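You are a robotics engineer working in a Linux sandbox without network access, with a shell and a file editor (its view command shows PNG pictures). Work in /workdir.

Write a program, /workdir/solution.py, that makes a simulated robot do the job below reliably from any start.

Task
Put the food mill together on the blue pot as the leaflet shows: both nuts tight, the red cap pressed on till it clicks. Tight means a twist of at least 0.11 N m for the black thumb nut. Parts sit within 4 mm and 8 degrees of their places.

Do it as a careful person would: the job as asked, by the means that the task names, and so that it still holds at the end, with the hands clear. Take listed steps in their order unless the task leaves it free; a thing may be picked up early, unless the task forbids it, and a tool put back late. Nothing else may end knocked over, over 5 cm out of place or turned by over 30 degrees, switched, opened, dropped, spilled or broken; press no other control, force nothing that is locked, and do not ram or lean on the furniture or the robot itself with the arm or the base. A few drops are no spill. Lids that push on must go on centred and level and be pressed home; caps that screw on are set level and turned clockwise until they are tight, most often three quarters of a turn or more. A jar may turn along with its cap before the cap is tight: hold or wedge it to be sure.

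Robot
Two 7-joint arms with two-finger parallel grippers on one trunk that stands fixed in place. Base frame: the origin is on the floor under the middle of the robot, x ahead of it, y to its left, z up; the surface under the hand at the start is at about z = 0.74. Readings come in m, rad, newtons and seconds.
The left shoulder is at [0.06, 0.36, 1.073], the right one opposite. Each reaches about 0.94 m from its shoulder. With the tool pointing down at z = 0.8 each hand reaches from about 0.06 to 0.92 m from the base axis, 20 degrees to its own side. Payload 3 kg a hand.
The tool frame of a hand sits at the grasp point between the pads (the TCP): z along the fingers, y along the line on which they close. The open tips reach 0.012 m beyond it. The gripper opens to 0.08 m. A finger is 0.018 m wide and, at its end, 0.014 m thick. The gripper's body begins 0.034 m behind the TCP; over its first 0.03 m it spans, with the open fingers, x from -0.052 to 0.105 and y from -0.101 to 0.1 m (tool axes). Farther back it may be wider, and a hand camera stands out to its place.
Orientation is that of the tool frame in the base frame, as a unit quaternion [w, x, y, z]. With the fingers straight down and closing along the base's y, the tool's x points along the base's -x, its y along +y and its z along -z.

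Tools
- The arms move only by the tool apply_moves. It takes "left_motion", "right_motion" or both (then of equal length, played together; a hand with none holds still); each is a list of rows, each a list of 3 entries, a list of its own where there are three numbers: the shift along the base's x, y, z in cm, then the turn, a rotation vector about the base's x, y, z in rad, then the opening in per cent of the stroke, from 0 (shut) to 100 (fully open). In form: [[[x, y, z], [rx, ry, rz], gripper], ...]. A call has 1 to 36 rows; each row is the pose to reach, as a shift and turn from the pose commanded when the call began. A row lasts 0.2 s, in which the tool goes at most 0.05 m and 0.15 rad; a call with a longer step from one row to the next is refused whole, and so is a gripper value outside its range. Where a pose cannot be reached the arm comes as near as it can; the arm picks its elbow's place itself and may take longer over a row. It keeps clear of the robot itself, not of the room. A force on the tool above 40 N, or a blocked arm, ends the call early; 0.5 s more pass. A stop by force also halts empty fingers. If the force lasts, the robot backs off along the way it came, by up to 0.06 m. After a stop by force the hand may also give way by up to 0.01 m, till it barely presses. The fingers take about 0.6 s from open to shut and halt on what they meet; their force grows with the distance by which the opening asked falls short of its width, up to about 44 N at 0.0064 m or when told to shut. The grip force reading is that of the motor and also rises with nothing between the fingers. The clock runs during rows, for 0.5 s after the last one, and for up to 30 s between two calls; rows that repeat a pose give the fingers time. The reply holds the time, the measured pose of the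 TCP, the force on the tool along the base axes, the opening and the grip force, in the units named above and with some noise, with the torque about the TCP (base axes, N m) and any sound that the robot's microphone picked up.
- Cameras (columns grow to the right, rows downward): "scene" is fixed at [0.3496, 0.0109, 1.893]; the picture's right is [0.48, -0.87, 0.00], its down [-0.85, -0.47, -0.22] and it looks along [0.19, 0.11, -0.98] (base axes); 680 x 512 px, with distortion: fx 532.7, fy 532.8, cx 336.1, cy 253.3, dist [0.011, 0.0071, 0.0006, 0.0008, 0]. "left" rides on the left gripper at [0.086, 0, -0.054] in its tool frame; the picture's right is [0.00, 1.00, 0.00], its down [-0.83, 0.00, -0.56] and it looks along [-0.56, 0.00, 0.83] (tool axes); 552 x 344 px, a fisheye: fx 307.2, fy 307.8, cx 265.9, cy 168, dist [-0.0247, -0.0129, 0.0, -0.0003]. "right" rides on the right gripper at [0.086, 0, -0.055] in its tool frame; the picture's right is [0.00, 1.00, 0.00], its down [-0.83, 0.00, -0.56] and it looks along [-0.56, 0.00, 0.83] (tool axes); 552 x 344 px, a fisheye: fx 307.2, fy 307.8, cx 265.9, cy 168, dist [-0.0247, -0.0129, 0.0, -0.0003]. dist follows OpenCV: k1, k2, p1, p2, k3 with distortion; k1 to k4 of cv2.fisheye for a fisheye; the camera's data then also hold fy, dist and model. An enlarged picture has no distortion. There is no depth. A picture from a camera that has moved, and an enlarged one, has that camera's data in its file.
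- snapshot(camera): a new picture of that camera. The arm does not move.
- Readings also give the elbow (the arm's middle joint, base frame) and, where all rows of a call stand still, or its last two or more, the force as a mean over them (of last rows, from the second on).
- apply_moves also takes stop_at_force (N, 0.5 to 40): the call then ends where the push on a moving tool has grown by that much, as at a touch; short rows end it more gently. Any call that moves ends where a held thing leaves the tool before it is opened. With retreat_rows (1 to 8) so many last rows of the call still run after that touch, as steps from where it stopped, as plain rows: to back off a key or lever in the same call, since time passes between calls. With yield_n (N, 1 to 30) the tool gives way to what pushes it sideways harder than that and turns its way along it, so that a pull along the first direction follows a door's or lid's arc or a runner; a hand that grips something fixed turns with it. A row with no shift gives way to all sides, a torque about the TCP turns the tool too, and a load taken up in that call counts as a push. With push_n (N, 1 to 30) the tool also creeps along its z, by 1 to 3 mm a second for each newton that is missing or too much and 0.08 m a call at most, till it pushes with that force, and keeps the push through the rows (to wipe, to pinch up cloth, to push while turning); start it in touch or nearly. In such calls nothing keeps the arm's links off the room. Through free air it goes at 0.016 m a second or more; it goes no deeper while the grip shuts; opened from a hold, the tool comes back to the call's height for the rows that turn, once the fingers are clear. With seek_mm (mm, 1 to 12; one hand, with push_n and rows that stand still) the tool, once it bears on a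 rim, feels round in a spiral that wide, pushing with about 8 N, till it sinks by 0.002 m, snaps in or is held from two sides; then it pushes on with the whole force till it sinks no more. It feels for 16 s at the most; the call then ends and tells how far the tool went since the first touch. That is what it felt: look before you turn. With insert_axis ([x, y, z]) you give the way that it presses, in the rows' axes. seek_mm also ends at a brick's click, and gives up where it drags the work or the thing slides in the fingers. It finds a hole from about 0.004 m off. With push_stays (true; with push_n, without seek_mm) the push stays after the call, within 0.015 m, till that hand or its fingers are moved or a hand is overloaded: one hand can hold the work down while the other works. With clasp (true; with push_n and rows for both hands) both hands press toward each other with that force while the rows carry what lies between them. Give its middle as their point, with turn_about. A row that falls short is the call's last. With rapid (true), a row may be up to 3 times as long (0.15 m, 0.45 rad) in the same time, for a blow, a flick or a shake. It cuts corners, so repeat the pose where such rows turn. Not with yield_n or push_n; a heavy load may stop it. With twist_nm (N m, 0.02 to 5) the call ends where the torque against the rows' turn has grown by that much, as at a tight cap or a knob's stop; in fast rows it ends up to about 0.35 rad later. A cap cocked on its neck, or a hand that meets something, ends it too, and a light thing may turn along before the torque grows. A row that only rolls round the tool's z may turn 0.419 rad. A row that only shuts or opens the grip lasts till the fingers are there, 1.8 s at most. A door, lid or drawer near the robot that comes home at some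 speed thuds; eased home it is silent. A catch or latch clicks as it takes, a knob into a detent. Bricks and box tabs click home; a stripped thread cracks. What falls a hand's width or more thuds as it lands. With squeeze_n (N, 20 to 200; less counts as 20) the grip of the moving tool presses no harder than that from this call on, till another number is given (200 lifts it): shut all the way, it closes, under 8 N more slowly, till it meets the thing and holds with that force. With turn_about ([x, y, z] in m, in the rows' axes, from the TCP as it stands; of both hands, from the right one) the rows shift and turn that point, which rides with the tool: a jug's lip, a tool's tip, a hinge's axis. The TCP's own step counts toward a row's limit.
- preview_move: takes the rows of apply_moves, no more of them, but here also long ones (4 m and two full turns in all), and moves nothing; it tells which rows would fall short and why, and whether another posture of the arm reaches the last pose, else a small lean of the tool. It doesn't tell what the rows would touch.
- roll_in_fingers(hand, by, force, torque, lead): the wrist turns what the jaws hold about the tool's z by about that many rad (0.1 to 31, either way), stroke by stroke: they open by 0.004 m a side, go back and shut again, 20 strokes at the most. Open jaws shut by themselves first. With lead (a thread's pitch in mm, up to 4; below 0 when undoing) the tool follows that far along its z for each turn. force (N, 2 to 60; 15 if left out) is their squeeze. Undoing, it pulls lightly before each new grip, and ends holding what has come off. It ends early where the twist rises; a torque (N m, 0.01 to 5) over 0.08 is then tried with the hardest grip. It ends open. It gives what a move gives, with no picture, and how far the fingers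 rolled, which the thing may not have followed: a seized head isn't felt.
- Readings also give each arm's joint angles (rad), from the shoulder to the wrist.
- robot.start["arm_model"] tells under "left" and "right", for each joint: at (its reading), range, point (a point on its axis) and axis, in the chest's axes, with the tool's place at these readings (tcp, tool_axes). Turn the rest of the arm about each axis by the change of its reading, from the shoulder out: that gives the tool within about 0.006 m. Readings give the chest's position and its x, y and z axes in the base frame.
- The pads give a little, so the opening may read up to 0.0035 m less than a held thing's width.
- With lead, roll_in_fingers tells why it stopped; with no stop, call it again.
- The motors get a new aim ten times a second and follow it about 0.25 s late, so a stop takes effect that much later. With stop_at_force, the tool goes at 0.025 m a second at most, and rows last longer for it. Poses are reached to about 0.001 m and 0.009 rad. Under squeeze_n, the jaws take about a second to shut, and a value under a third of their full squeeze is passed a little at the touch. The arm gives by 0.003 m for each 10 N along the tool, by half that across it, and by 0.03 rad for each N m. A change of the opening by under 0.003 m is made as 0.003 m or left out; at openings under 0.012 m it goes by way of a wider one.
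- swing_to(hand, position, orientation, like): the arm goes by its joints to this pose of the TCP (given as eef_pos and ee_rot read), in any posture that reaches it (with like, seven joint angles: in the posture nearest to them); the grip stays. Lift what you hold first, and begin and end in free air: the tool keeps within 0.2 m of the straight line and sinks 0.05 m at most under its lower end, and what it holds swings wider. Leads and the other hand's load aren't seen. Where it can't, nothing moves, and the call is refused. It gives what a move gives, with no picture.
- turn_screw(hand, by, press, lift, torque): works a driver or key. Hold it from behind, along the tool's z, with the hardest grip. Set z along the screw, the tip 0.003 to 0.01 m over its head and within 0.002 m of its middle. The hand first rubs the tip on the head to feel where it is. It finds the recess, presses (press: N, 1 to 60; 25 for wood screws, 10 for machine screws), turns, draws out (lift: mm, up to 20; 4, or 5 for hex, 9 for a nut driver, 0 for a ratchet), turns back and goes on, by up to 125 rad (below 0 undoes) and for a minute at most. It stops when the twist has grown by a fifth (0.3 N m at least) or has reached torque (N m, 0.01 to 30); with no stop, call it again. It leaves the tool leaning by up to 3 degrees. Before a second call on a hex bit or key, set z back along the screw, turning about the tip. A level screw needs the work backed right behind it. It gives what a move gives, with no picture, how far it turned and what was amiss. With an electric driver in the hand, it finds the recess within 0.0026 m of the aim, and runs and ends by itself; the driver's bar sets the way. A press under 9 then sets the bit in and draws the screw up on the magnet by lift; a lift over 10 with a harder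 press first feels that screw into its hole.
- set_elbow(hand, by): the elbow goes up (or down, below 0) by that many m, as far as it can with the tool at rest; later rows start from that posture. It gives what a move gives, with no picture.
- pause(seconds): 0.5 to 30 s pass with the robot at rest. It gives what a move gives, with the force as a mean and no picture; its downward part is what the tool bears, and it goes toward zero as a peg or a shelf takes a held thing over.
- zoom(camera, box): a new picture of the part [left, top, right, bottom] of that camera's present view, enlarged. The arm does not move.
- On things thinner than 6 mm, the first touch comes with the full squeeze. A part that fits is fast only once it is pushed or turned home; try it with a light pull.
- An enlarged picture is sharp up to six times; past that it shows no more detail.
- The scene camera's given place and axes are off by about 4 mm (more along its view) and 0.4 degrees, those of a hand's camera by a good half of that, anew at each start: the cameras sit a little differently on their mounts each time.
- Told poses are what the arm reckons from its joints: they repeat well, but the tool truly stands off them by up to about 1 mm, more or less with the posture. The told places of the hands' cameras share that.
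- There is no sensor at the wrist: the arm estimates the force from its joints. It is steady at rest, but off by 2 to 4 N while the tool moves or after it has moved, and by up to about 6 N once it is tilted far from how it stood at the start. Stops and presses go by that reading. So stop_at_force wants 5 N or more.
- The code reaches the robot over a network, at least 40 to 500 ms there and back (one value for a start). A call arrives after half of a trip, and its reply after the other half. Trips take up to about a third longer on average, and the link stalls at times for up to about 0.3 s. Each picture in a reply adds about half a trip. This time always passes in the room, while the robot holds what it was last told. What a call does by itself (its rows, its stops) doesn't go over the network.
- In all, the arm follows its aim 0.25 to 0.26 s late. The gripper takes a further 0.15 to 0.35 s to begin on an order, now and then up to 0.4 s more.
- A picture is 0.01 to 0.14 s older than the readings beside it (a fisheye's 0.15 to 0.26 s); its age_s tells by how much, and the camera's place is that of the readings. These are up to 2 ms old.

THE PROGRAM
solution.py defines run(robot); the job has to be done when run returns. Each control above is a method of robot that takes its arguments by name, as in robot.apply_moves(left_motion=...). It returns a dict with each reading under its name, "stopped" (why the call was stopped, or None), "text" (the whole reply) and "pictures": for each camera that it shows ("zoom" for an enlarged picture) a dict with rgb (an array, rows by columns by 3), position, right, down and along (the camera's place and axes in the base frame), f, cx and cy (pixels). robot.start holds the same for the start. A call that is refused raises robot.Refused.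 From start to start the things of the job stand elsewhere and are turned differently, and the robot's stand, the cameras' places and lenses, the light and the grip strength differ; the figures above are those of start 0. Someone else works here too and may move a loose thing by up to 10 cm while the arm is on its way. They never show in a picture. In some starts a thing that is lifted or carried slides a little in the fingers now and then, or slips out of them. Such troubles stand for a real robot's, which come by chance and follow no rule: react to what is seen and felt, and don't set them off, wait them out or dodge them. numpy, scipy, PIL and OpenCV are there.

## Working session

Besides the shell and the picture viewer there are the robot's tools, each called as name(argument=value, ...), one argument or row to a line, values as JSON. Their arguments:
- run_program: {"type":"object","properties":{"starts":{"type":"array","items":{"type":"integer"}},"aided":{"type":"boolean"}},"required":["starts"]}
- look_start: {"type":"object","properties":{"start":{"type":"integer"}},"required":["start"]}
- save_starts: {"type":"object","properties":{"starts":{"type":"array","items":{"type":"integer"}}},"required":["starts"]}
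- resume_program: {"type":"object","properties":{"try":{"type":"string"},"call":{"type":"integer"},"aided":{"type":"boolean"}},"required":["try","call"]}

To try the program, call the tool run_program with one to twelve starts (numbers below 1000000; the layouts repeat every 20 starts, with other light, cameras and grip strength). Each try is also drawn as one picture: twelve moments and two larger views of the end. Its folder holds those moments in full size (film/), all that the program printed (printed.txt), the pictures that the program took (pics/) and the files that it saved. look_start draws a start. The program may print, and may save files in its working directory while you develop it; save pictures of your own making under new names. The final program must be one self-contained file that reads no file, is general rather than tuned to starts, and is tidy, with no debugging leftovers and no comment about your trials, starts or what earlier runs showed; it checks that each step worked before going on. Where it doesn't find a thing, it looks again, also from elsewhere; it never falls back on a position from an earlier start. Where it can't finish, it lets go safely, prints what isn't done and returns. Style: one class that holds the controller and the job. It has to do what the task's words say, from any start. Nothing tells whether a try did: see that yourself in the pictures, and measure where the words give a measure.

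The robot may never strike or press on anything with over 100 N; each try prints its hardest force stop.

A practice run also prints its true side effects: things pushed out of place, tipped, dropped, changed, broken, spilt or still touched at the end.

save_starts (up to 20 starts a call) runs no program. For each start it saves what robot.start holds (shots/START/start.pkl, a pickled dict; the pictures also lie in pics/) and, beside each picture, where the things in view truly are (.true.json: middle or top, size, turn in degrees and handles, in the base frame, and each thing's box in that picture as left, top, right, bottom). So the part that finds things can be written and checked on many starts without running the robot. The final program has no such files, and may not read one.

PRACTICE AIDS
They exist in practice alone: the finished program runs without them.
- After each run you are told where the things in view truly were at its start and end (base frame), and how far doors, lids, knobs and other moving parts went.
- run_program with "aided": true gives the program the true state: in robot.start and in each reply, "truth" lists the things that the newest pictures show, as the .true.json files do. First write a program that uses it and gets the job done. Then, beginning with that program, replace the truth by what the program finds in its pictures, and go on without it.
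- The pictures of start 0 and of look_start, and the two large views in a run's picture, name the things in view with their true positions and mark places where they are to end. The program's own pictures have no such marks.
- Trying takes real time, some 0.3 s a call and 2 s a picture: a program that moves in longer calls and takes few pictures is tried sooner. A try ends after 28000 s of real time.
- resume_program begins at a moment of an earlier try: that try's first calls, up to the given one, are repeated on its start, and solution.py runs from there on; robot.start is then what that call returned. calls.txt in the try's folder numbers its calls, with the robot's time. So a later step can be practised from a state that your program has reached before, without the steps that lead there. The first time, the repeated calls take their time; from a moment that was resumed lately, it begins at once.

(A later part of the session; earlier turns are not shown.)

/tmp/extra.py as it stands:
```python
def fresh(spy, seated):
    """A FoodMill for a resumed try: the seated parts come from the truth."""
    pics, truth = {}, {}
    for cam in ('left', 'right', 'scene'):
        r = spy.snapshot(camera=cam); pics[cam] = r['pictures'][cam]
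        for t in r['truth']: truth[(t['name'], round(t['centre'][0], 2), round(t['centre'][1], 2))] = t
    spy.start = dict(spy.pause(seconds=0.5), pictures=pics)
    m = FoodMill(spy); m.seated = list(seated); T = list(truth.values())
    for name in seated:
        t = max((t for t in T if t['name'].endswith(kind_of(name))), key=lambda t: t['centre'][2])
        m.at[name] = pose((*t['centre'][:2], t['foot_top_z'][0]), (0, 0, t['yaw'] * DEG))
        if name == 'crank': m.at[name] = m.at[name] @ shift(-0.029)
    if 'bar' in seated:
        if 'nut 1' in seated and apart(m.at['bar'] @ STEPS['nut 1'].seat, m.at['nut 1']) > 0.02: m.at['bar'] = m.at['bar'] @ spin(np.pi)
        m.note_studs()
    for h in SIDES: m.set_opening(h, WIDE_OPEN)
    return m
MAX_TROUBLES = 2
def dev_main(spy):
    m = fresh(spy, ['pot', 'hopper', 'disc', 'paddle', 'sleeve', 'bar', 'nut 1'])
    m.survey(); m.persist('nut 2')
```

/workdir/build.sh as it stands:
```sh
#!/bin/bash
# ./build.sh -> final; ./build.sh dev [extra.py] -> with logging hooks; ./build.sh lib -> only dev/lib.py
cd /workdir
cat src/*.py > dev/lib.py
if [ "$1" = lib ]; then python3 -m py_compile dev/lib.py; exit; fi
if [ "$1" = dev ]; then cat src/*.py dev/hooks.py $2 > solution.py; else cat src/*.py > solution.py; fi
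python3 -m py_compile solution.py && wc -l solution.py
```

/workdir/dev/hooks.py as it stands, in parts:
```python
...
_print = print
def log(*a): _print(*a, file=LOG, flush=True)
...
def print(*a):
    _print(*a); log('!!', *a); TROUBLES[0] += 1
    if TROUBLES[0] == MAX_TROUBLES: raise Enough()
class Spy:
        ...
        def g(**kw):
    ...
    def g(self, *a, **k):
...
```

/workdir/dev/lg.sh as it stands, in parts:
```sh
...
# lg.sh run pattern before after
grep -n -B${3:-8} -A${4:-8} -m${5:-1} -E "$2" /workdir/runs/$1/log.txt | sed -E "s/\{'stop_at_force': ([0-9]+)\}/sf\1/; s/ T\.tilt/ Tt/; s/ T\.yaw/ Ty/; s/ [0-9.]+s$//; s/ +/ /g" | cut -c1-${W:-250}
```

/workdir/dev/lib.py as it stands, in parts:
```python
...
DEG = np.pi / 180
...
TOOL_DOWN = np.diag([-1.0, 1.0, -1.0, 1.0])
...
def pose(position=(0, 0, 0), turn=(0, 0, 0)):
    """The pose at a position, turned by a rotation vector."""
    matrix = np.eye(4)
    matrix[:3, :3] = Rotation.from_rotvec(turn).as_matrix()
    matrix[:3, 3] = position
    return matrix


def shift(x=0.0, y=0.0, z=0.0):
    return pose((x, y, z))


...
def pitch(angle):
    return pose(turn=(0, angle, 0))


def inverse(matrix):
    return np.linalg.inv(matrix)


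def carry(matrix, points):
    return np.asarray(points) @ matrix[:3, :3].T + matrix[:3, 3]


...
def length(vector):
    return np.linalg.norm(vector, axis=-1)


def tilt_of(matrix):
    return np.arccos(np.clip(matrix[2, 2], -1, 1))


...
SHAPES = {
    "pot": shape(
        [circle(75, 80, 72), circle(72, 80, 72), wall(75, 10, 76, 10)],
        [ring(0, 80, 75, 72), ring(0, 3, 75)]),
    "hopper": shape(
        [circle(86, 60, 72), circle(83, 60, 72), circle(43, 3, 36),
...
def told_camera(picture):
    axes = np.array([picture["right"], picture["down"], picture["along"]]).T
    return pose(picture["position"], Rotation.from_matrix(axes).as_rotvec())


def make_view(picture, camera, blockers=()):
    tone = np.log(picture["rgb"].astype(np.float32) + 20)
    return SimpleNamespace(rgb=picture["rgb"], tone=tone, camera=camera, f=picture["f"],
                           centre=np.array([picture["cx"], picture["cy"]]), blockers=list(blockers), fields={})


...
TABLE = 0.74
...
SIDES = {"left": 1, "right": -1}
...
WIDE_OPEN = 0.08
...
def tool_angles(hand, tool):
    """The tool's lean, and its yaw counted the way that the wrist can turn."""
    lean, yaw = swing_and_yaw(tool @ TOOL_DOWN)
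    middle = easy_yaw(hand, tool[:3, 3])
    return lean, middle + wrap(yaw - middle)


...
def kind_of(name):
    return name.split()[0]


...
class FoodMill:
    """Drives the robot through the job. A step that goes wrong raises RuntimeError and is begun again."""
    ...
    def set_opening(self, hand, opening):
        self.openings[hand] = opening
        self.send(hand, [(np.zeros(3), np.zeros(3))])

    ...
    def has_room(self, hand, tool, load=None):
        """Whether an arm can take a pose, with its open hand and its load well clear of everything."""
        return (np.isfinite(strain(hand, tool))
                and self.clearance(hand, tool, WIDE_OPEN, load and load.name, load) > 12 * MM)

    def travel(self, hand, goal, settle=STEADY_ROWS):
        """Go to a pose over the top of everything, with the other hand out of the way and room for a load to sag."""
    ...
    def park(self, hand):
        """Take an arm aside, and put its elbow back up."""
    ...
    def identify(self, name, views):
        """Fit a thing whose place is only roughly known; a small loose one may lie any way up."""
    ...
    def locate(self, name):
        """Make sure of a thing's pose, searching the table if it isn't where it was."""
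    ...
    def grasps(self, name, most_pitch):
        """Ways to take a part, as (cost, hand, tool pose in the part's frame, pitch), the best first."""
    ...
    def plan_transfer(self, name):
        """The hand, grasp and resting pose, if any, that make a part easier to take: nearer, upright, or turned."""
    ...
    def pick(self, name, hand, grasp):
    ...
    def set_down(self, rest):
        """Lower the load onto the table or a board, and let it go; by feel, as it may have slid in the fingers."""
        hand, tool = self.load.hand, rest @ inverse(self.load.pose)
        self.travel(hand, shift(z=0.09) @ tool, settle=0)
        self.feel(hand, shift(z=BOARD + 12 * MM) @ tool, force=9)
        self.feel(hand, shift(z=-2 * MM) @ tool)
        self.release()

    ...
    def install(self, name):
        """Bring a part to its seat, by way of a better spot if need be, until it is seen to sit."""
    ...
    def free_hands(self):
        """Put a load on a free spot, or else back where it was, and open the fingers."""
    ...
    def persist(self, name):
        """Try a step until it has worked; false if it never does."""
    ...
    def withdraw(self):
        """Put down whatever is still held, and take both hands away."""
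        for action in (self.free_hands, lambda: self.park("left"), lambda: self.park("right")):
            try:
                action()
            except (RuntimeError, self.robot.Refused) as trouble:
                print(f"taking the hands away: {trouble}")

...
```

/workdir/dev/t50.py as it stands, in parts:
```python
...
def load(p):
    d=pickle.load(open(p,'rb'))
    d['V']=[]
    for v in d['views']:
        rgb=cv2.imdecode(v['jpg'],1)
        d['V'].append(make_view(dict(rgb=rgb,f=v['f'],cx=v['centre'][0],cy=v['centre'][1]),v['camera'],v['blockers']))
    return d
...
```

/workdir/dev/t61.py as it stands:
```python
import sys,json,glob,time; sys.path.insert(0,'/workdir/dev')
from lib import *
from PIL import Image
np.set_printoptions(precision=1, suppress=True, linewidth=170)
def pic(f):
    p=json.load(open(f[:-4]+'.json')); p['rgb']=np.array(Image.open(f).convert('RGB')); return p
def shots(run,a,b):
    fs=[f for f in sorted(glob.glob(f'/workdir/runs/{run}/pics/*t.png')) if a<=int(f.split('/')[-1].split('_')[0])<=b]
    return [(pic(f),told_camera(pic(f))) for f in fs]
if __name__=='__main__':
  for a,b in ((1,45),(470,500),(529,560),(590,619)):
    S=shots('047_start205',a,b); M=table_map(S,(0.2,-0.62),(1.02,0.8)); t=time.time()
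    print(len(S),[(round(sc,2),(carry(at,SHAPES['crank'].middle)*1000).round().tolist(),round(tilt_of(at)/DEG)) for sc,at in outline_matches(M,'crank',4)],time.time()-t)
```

```bash
cd /workdir; for r in 051_start205 052_start206; do echo == $r; grep -v "^    {\|fingers\|hand': " runs/$r/log.txt | sed -E "s/\{'stop_at_force': ([0-9]+)\}/sf\1/; s/ T\.tilt/ Tt/; s/ T\.yaw/ Ty/; s/ [0-9.]+s$//; s/ +/ /g" | grep -vE "q=0\.[0-4]" | cut -c1-170 | head -52; done
```

```text
== 051_start205
 #5 t=1303.2 l [ 359.7 629.9 1060.7] w 0.0799 F [1.1, -2.5, -0.5] M [0.33, -0.01, -0.12] {'seconds': 0.5} 
survey #7 t=1305.1 cpu=0
install #43 t=1351.4 cpu=8 crank J [[-0.712, 0.627, 0.613], [-0.846, -0.429, 0.11]]
 fit3 #48 crank q=0.78 at [ 670.4 -211.9 752. ] moved [ 0.4 2.1 -2. ] tilt 92.1 yaw 104.3 err [ 1. 0.3 -0.5] Tt 91 Ty 113.0
 fit4 #48 crank q=0.79 at [ 670.4 -211.9 752. ] moved [ 0.4 2.1 -2. ] tilt 92.2 yaw 104.3 err [ 0.9 0.3 -0.5] Tt 91 Ty 113.0
plan_fitting #48 t=1367.7 cpu=9 crank
plan_transfer #48 t=1367.7 cpu=9 crank
 -> left pitch/yaw at pick [ 17.2 -40.6 0. ] -157 goal (array([660. , -80. , 743.4]), 18)
pick #48 t=1367.7 cpu=12 crank left
!! crank: the crank is no longer where it was
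recover #52 t=1383.0 cpu=12
find_mill #52 t=1383.0 cpu=12
 fit6 #57 bar on hopper q=0.98 at [675.5 268. 859.9] moved [ 1.5 1. -0.1] tilt 0.2 yaw -123.7 
install #57 t=1393.8 cpu=13 crank J [[-1.801, -0.475, 1.761], [-0.888, -0.431, 0.148]]
survey #66 t=1414.5 cpu=18 0.03
 fit13 #103 crank q=0.73 at [ 635.7 -279.6 751.6] moved [ 1.7 -1.6 -2.4] tilt 85.4 yaw 113.5 err [-0.2 0. 0.2] Tt 82 Ty 111.0
 fit14 #103 crank q=0.79 at [ 635.9 -279.8 750.6] moved [ 1.9 -1.8 -3.4] tilt 83.1 yaw 112.6 err [0.3 0.1 0.3] Tt 82 Ty 111.0
plan_fitting #103 t=1473.6 cpu=25 crank
plan_transfer #103 t=1473.6 cpu=25 crank
 -> right pitch/yaw at pick [ 7.1 -18.8 0. ] 21 goal (array([ 640. , -100. , 742.6]), 15)
pick #103 t=1473.6 cpu=27 crank right
 fit15 #105 crank q=0.92 at [ 635.5 -280. 750.3] moved [-0.4 -0.1 -0.3] tilt 82.5 yaw 111.9 err [-0.1 0.1 0.6] Tt 82 Ty 111.0
 #107 t=1485.3 r [ 579.7 -240.9 757.9] w 0.0356 F [0.1, 1.6, 1.3] M [-0.2, 0.13, -0.03] sf8 
set_down #109 t=1488.8 cpu=27
 #111 t=1500.6 r [ 594.2 -133. 801.5] w 0.0224 F [1.7, 2.6, -0.2] M [-0.29, 0.17, 0.18] sf9 
 #112 t=1504.6 r [ 594.4 -133. 788.7] w 0.0224 F [0.9, 1.0, 1.8] M [-0.07, 0.05, 0.23] sf6 STOP stopped in row 16 (right hand): the force on the tool changed by as much a
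release #112 t=1504.6 cpu=27
 fit16 #118 crank q=0.50 at [640. -96.3 747.5] moved [ 0.1 2.9 -2.6] tilt 12.3 yaw -149.2 err [ 2.6 -2.6 -2.5] Tt 0 Ty -151.0
 fit17 #118 crank q=0.84 at [640.6 -99. 747.9] moved [ 0.6 0.3 -2.2] tilt 1.0 yaw -150.4 err [ 1.1 0. -0.2] Tt 0 Ty -151.0
plan_fitting #118 t=1515.4 cpu=29 crank
 -> left pitch/yaw at pick [0. 0. 0.] -150 goal -33
pick #118 t=1515.4 cpu=30 crank left
 fit18 #122 crank q=0.86 at [639. -99.7 746.7] moved [-1.5 -0.7 -1.2] tilt 0.3 yaw -151.2 err [-0.3 -0.7 -1.4] Tt 0 Ty -151.0
 #124 t=1534.1 l [639.4 -99.8 761.3] w 0.035 F [0.1, -3.1, -0.2] M [0.32, -0.03, -0.13] sf8 
line_up #126 t=1537.6 cpu=30 -0.572 J [[0.288, 1.002, 0.541], [-0.436, -0.445, -0.279]]
 fit19 #129 crank q=0.75 at [694.2 295.9 947.7] moved [-0.4 0.5 -0. ] tilt 3.2 yaw -33.3 err [-0.7 0.1 -0.9] Tt 3 Ty -33.0
 fit20 #129 crank q=0.76 at [694.6 295.7 947.8] moved [-0. 0.3 0. ] tilt 2.7 yaw -33.3 err [-0.5 0. -0.6] Tt 3 Ty -33.0
 fit21 #129 crank q=0.81 at [695.5 295.2 946.9] moved [ 0.9 -0.2 -0.8] tilt 2.3 yaw -33.4 err [ 0.3 -0.4 -1.2] Tt 3 Ty -33.0
 fit22 #134 paddle q=0.78 at [673.8 266.7 807.6] moved [-1.6 -0.3 0.6] tilt 0.2 yaw 57.2 err [-0. 0.7 0.6] Tt 0 Ty 57.0
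 fit23 #136 crank q=0.74 at [674.4 265.9 908. ] moved [-0.2 0. 0.1] tilt 1.6 yaw -32.8 err [ 0.2 -0. -1.8] Tt 1 Ty -32.0
 fit24 #136 crank q=0.72 at [673.7 266.5 908.3] moved [-0.8 0.6 0.4] tilt 2.4 yaw -32.9 err [-0.2 0.3 -1.9] Tt 1 Ty -32.0
 fit25 #136 crank q=0.84 at [674.6 265.4 907.7] moved [ 0.1 -0.5 -0.2] tilt 0.1 yaw -32.2 err [ 0. -0. -1.3] Tt 1 Ty -32.0
 fit26 #138 paddle q=0.78 at [674. 266.6 807. ] moved [ 0.1 -0.1 -0.6] tilt 0.1 yaw 57.4 err [0.1 0.7 0. ] Tt 0 Ty 57.0
insert #138 t=1552.5 cpu=34 -0.572 0.0007
 #143 t=1571.1 l [672.8 267.5 883.8] w 0.0195 F [0.8, -3.7, 1.6] M [0.44, 0.0, -0.06] sf6 
release #143 t=1571.1 cpu=34
 fit27 #149 crank q=0.87 at [674.3 266. 869.1] moved [-0.2 -0.2 1. ] tilt 4.3 yaw -32.9 err [-0.1 -0.6 -1.1] Tt 5 Ty -33.0
!! result True
!! end t=1579.7 calls=149 cpu=35 real=257
== 052_start206
 #5 t=968.0 l [ 360.9 630.1 1059.5] w 0.0798 F [1.5, -0.6, 0.2] M [0.24, 0.14, -0.27] {'seconds': 0.5} 
survey #7 t=970.7 cpu=0
install #42 t=1012.3 cpu=8 nut 2 J [[-0.941, 0.778, 1.016], [-0.503, -0.436, -0.218]]
 fit10 #48 nut q=0.80 at [ 445.8 -175.4 760.1] moved [-0.2 2.6 5.1] tilt 90.2 yaw -176.2 err [-0.1 0.5 0. ] Tt 90 Ty -82.0
plan_fitting #48 t=1033.8 cpu=13 nut 2
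plan_transfer #48 t=1033.8 cpu=13 nut 2
 -> right pitch/yaw at pick [-0.8 5.7 0. ] 7 goal (array([ 480. , -220. , 751.2]), 90)
pick #48 t=1033.8 cpu=15 nut 2 right
 fit14 #50 nut q=0.73 at [ 445.8 -175.4 760.3] moved [-0. -0. 0.2] tilt 90.3 yaw -175.9 err [-0.1 0.5 0.3] Tt 90 Ty -82.0
 #52 t=1049.0 r [ 437.5 -176.2 764. ] w 0.039 F [-0.1, 1.3, 0.1] M [-0.22, 0.05, 0.25] sf8 
set_down #54 t=1052.6 cpu=15
 #56 t=1063.2 r [ 475.7 -227.9 774.6] w 0.0229 F [-0.1, 0.5, -0.3] M [-0.05, -0.03, 0.17] sf9 
 #57 t=1066.9 r [ 476.4 -227.5 763.8] w 0.0229 F [1.0, -0.6, 0.0] M [0.08, 0.07, 0.03] sf6 STOP stopped in row 14 (right hand): the force on the tool changed by as much a
release #57 t=1066.9 cpu=15
 fit23 #63 nut q=0.84 at [ 474.5 -217.3 760.1] moved [-7.9 4.5 5.1] tilt 90.2 yaw -123.7 err [-0. 0.6 0.1] Tt 90 Ty -26.0
 fit24 #63 nut q=0.84 at [ 474.5 -217.3 760.1] moved [-2.2 2.1 5.1] tilt 90.2 yaw -123.7 err [-0. 0.6 0.1] Tt 90 Ty -26.0
plan_fitting #63 t=1076.3 cpu=21 nut 2
plan_transfer #63 t=1076.3 cpu=21 nut 2
 -> right pitch/yaw at pick [ 21.7 -10.7 0. ] 64 goal (array([ 520. , -220. , 743.7]), 28)
pick #63 t=1076.3 cpu=23 nut 2 right
 fit26 #65 nut q=0.82 at [ 475. -217.2 760. ] moved [ 0.5 0.1 -0.1] tilt 90.7 yaw -123.7 err [ 0.5 0.7 -0.1] Tt 90 Ty -26.0
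 #67 t=1092.3 r [ 470.5 -227.3 764.4] w 0.0389 F [-0.6, 2.1, 0.0] M [-0.04, 0.01, -0.03] sf8 
set_down #69 t=1095.9 cpu=23
 #71 t=1107.0 r [ 520.8 -222.7 775.5] w 0.0231 F [-0.9, 0.4, 0.4] M [-0.2, -0.06, 0.18] sf9 
 #72 t=1110.9 r [ 521.3 -221. 763.4] w 0.0231 F [-0.1, -0.1, 0.4] M [-0.08, -0.07, 0.07] sf6 STOP stopped in row 16 (right hand): the force on the tool changed by as much
release #72 t=1110.9 cpu=23
 fit28 #78 nut q=0.74 at [ 520.2 -216.6 748.5] moved [-0.9 6.9 1.5] tilt 1.4 yaw 8.2 err [0.1 0.5 0.5] Tt 0 Ty 69.0
 fit29 #78 nut q=0.50 at [ 520.4 -216.2 768.9] moved [-0.7 7.3 5.9] tilt 179.0 yaw -7.1 err [0.2 0.8 4.9] Tt 0 Ty 69.0
plan_fitting #78 t=1121.8 cpu=33 nut 2
 -> left pitch/yaw at pick [0. 0. 0.] -97 goal 30
pick #78 t=1121.8 cpu=36 nut 2 left
 fit46 #82 nut q=0.80 at [ 520.4 -217.5 747.6] moved [ 0.2 -0.8 -0.9] tilt 0.3 yaw 8.8 err [ 0.4 -0.5 -0.4] Tt 0 Ty 69.0
 #84 t=1150.7 l [ 520.1 -219.8 763. ] w 0.0389 F [0.8, -1.4, 1.0] M [0.15, 0.18, -0.32] sf8 
line_up #86 t=1154.2 cpu=36 0.524 J [[0.459, 1.037, 0.639], [-0.965, -0.436, 0.222]]
 fit47 #88 nut q=0.88 at [537.1 91.7 936.5] moved [ 0. -0.2 0.4] tilt 0.4 yaw 29.8 err [ 0.2 -1.4 -0.5] Tt 0 Ty 90.0
 fit48 #88 nut q=0.89 at [537.2 91.6 936.5] moved [ 0.1 -0.2 0.4] tilt 0.4 yaw 29.8 err [ 0.2 -1.4 -0.5] Tt 0 Ty 90.0
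 fit49 #88 nut q=0.88 at [537.1 91.9 936.7] moved [-0. 0. 0.5] tilt 0.5 yaw 29.8 err [ 0.1 -1.2 -0.3] Tt 0 Ty 90.0
 fit50 #92 bar on hopper q=0.96 at [564.7 159.8 859.6] moved [ 0.7 -0.2 -0.4] tilt 0.3 yaw 51.9 
 fit51 #93 stud q=0.79 at [504.6 82.6 868.3] moved [ 0.4 -0. 0.6] tilt 0.3 yaw 51.9 
 fit52 #95 nut q=0.88 at [504.3 82.6 895.7] moved [-0. 0.1 0.1] tilt 0.3 yaw 29.9 err [ 0.3 -0.5 -0.3] Tt 0 Ty 90.0
 fit53 #95 nut q=0.87 at [504.3 82.6 895.7] moved [-0. 0.1 0.1] tilt 0.3 yaw 29.9 err [ 0.3 -0.5 -0.3] Tt 0 Ty 90.0
 fit54 #95 nut q=0.89 at [504.2 82.8 895.8] moved [-0.1 0.4 0.2] tilt 0.4 yaw 29.9 err [ 0.3 -0.2 -0.2] Tt 0 Ty 90.0
 fit55 #96 bar on hopper q=0.94 at [564.6 159.8 859.6] moved [-0.1 0. 0. ] tilt 0.2 yaw 51.9 
 fit56 #97 stud q=0.62 at [504.6 82.6 868. ] moved [ 0.5 -0.1 0.4] tilt 0.2 yaw 51.9 
insert #97 t=1166.5 cpu=40 0.524 0.0007
 #102 t=1180.8 l [505.4 80.4 889.8] w 0.0229 F [0.3, -2.0, -0.4] M [0.38, -0.19, -0.2] sf6 
release #102 t=1180.8 cpu=40
 fit57 #109 nut q=0.73 at [504.5 82.3 873.8] moved [-0.4 -0.2 -1. ] tilt 0.9 yaw 29.8 err [ 0.5 -0.6 -0.2] Tt 0 Ty 90.0
 fit58 #109 nut q=0.77 at [504.4 82.4 874. ] moved [-0.4 -0.1 -0.8] tilt 0.7 yaw 30.2 err [ 0.4 -0.5 0. ] Tt 0 Ty 90.0
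 fit59 #109 nut q=0.74 at [504.5 82.2 873.8] moved [-0.3 -0.2 -1. ] tilt 0.8 yaw 30.1 err [ 0.6 -0.6 -0.2] Tt 0 Ty 90.0
!! result True
!! end t=1195.6 calls=109 cpu=42 real=216
```

```bash
cd /workdir; cat > dev/t64.py <<'E'
from t61 import *
import pickle
d=pickle.load(open(sorted(glob.glob('/workdir/runs/052_start206/state_*install.pkl'))[0],'rb'))
p0=pic('/workdir/runs/047_start206/pics/000_right.png'); T0=None
told=inverse(pose())
for a,b in ((449,451),(453,455),(508,511),(513,515)):
    vs=[make_view(pic(f'/workdir/runs/047_start206/pics/{k}_zoom.png'),told_camera(pic(f'/workdir/runs/047_start206/pics/{k}_zoom.png'))) for k in (a,b)]
    m=FoodMill.__new__(FoodMill); m.seated=[]; m.at={'nut':shift(0.49,-0.222,0.744)}
    at,q=m.identify('nut',vs); print(q,carry(at,SHAPES['nut'].middle)*1000,tilt_of(at)/DEG)
E
cd dev; python3 t64.py
```

```text
0.7756653992395437 [ 486.6 -221.5  765.5] 47.39556809774238
0.8723404255319149 [ 487.2 -217.3  764.9] 47.51973253315915
0.8446969696969697 [ 486.9 -221.6  764.9] 47.531808502311534
0.7824561403508772 [ 487.5 -217.3  764.5] 47.50170546706048
```

```bash
cd /workdir; cat > dev/stress5.py <<'E'
# toss small parts and the crank over the table; the program has to find and right them
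MAX_TROUBLES = 60
def true_of(spy, kind):
    T = {}
    for cam in ('left', 'right', 'scene'):
        for t in spy.snapshot(camera=cam)['truth']:
            if t['name'].endswith(kind) and 'centre' in t: T[tuple(t['centre'])] = t
    return [(list(c), t['tilt']) for c, t in T.items()]
def toss(m, spy, name, rng):
    m.locate(name)
    G = [g for g in m.grasps(name, 36 * DEG)]
    if not G: raise RuntimeError('no grasp to toss')
    cost, hand, grasp, angle = min(G, key=lambda g: g[0] - 4 * abs(g[3]) + rng.uniform(0, 1))
    m.pick(name, hand, grasp); load = m.load
    for _ in range(300):
        p = np.array([rng.uniform(0.42, 0.72), rng.uniform(-0.3, 0.12), TABLE + rng.uniform(0.12, 0.17)])
        if min(length(p[:2] - m.at[o][:2, 3]) for o in ('pot', 'hopper')) < 0.19: continue
        tool = pose(p, (0, 0, rng.uniform(-3, 3))) @ TOOL_DOWN @ pitch(-np.sign(angle or 1) * rng.uniform(15, 45) * DEG)
        a = rng.uniform(0, 7); end = shift(0.12 * np.cos(a), 0.12 * np.sin(a)) @ tool; start = shift(-0.06 * np.cos(a), -0.06 * np.sin(a)) @ tool
        if all(m.has_room(hand, t, load) for t in (start, tool, end)) and abs(tool_angles(hand, start)[1] - tool_angles(hand, end)[1]) < 0.1: break
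    else: raise RuntimeError('no place to toss')
    m.travel(hand, start); m.load = None; m.at[name] = load.origin
    rows = [[((shift(*(end - start)[:3, 3] * k / 6) @ start - start)[:3, 3] * 100).tolist(), [0, 0, 0], 50] for k in range(1, 7)]
    m.reply = spy.apply_moves(**{hand + '_motion': rows}); m.set_opening(hand, WIDE_OPEN); m.reply = spy.pause(seconds=2)
def right(m, name):
    for attempt in range(3):
        try:
            if attempt: m.free_hands()
            for k in range(6):
                for hand in filter(m.twisted, SIDES): m.park(hand)
                m.locate(name)
                others = [n for n in m.at if kind_of(n) == kind_of(name)]
                if tilt_of(m.at[name]) < 20 * DEG and len(others) > 1 and k == 0:
                    name = [n for n in others if n != name][0]; m.locate(name)
                if tilt_of(m.at[name]) < 20 * DEG and m.grasps(name, 25 * DEG): return k
                plan = m.plan_transfer(name)
                if not plan: raise RuntimeError('no hand can take the ' + name)
                m.pick(name, *plan[:2]); m.set_down(plan[2])
        except (RuntimeError, m.robot.Refused) as e: print(name, e)
    return None
def dev_main(spy):
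    m = FoodMill(spy)
    seed = int(abs(spy.start['right_eef_pos'][0] * 1e4 + spy.start['left_eef_pos'][1] * 1e5 + spy.start['pictures']['left']['cx'] * 100)); rng = np.random.default_rng(seed)
    m.persist('pot'); lost = set()
    for name in NAMES:
        if kind_of(name) in lost: continue
        try: toss(m, spy, name, rng)
        except (RuntimeError, spy.Refused) as e: _print('toss', name, e); log('TOSS', name, e); m.free_hands(); continue
        before = true_of(spy, kind_of(name)); log('DROP', name, before); t0 = spy.t
        k = right(m, name); after = true_of(spy, kind_of(name))
        ok = k is not None and all(t < 20 or (name == 'sleeve' and t > 160) for c, t in after)
        _print('OK ' if ok else 'BAD', name, [t for c, t in before], 'transfers', k, round(spy.t - t0), '' if ok else after); log('RESULT', ok, name, before, k, after)
        if not ok: lost.add(kind_of(name))
    m.withdraw()
NAMES = ('crank', 'nut 1', 'cap', 'sleeve', 'nut 1', 'crank', 'cap')
E
./build.sh dev dev/stress5.py
```

```text
1735 solution.py
```

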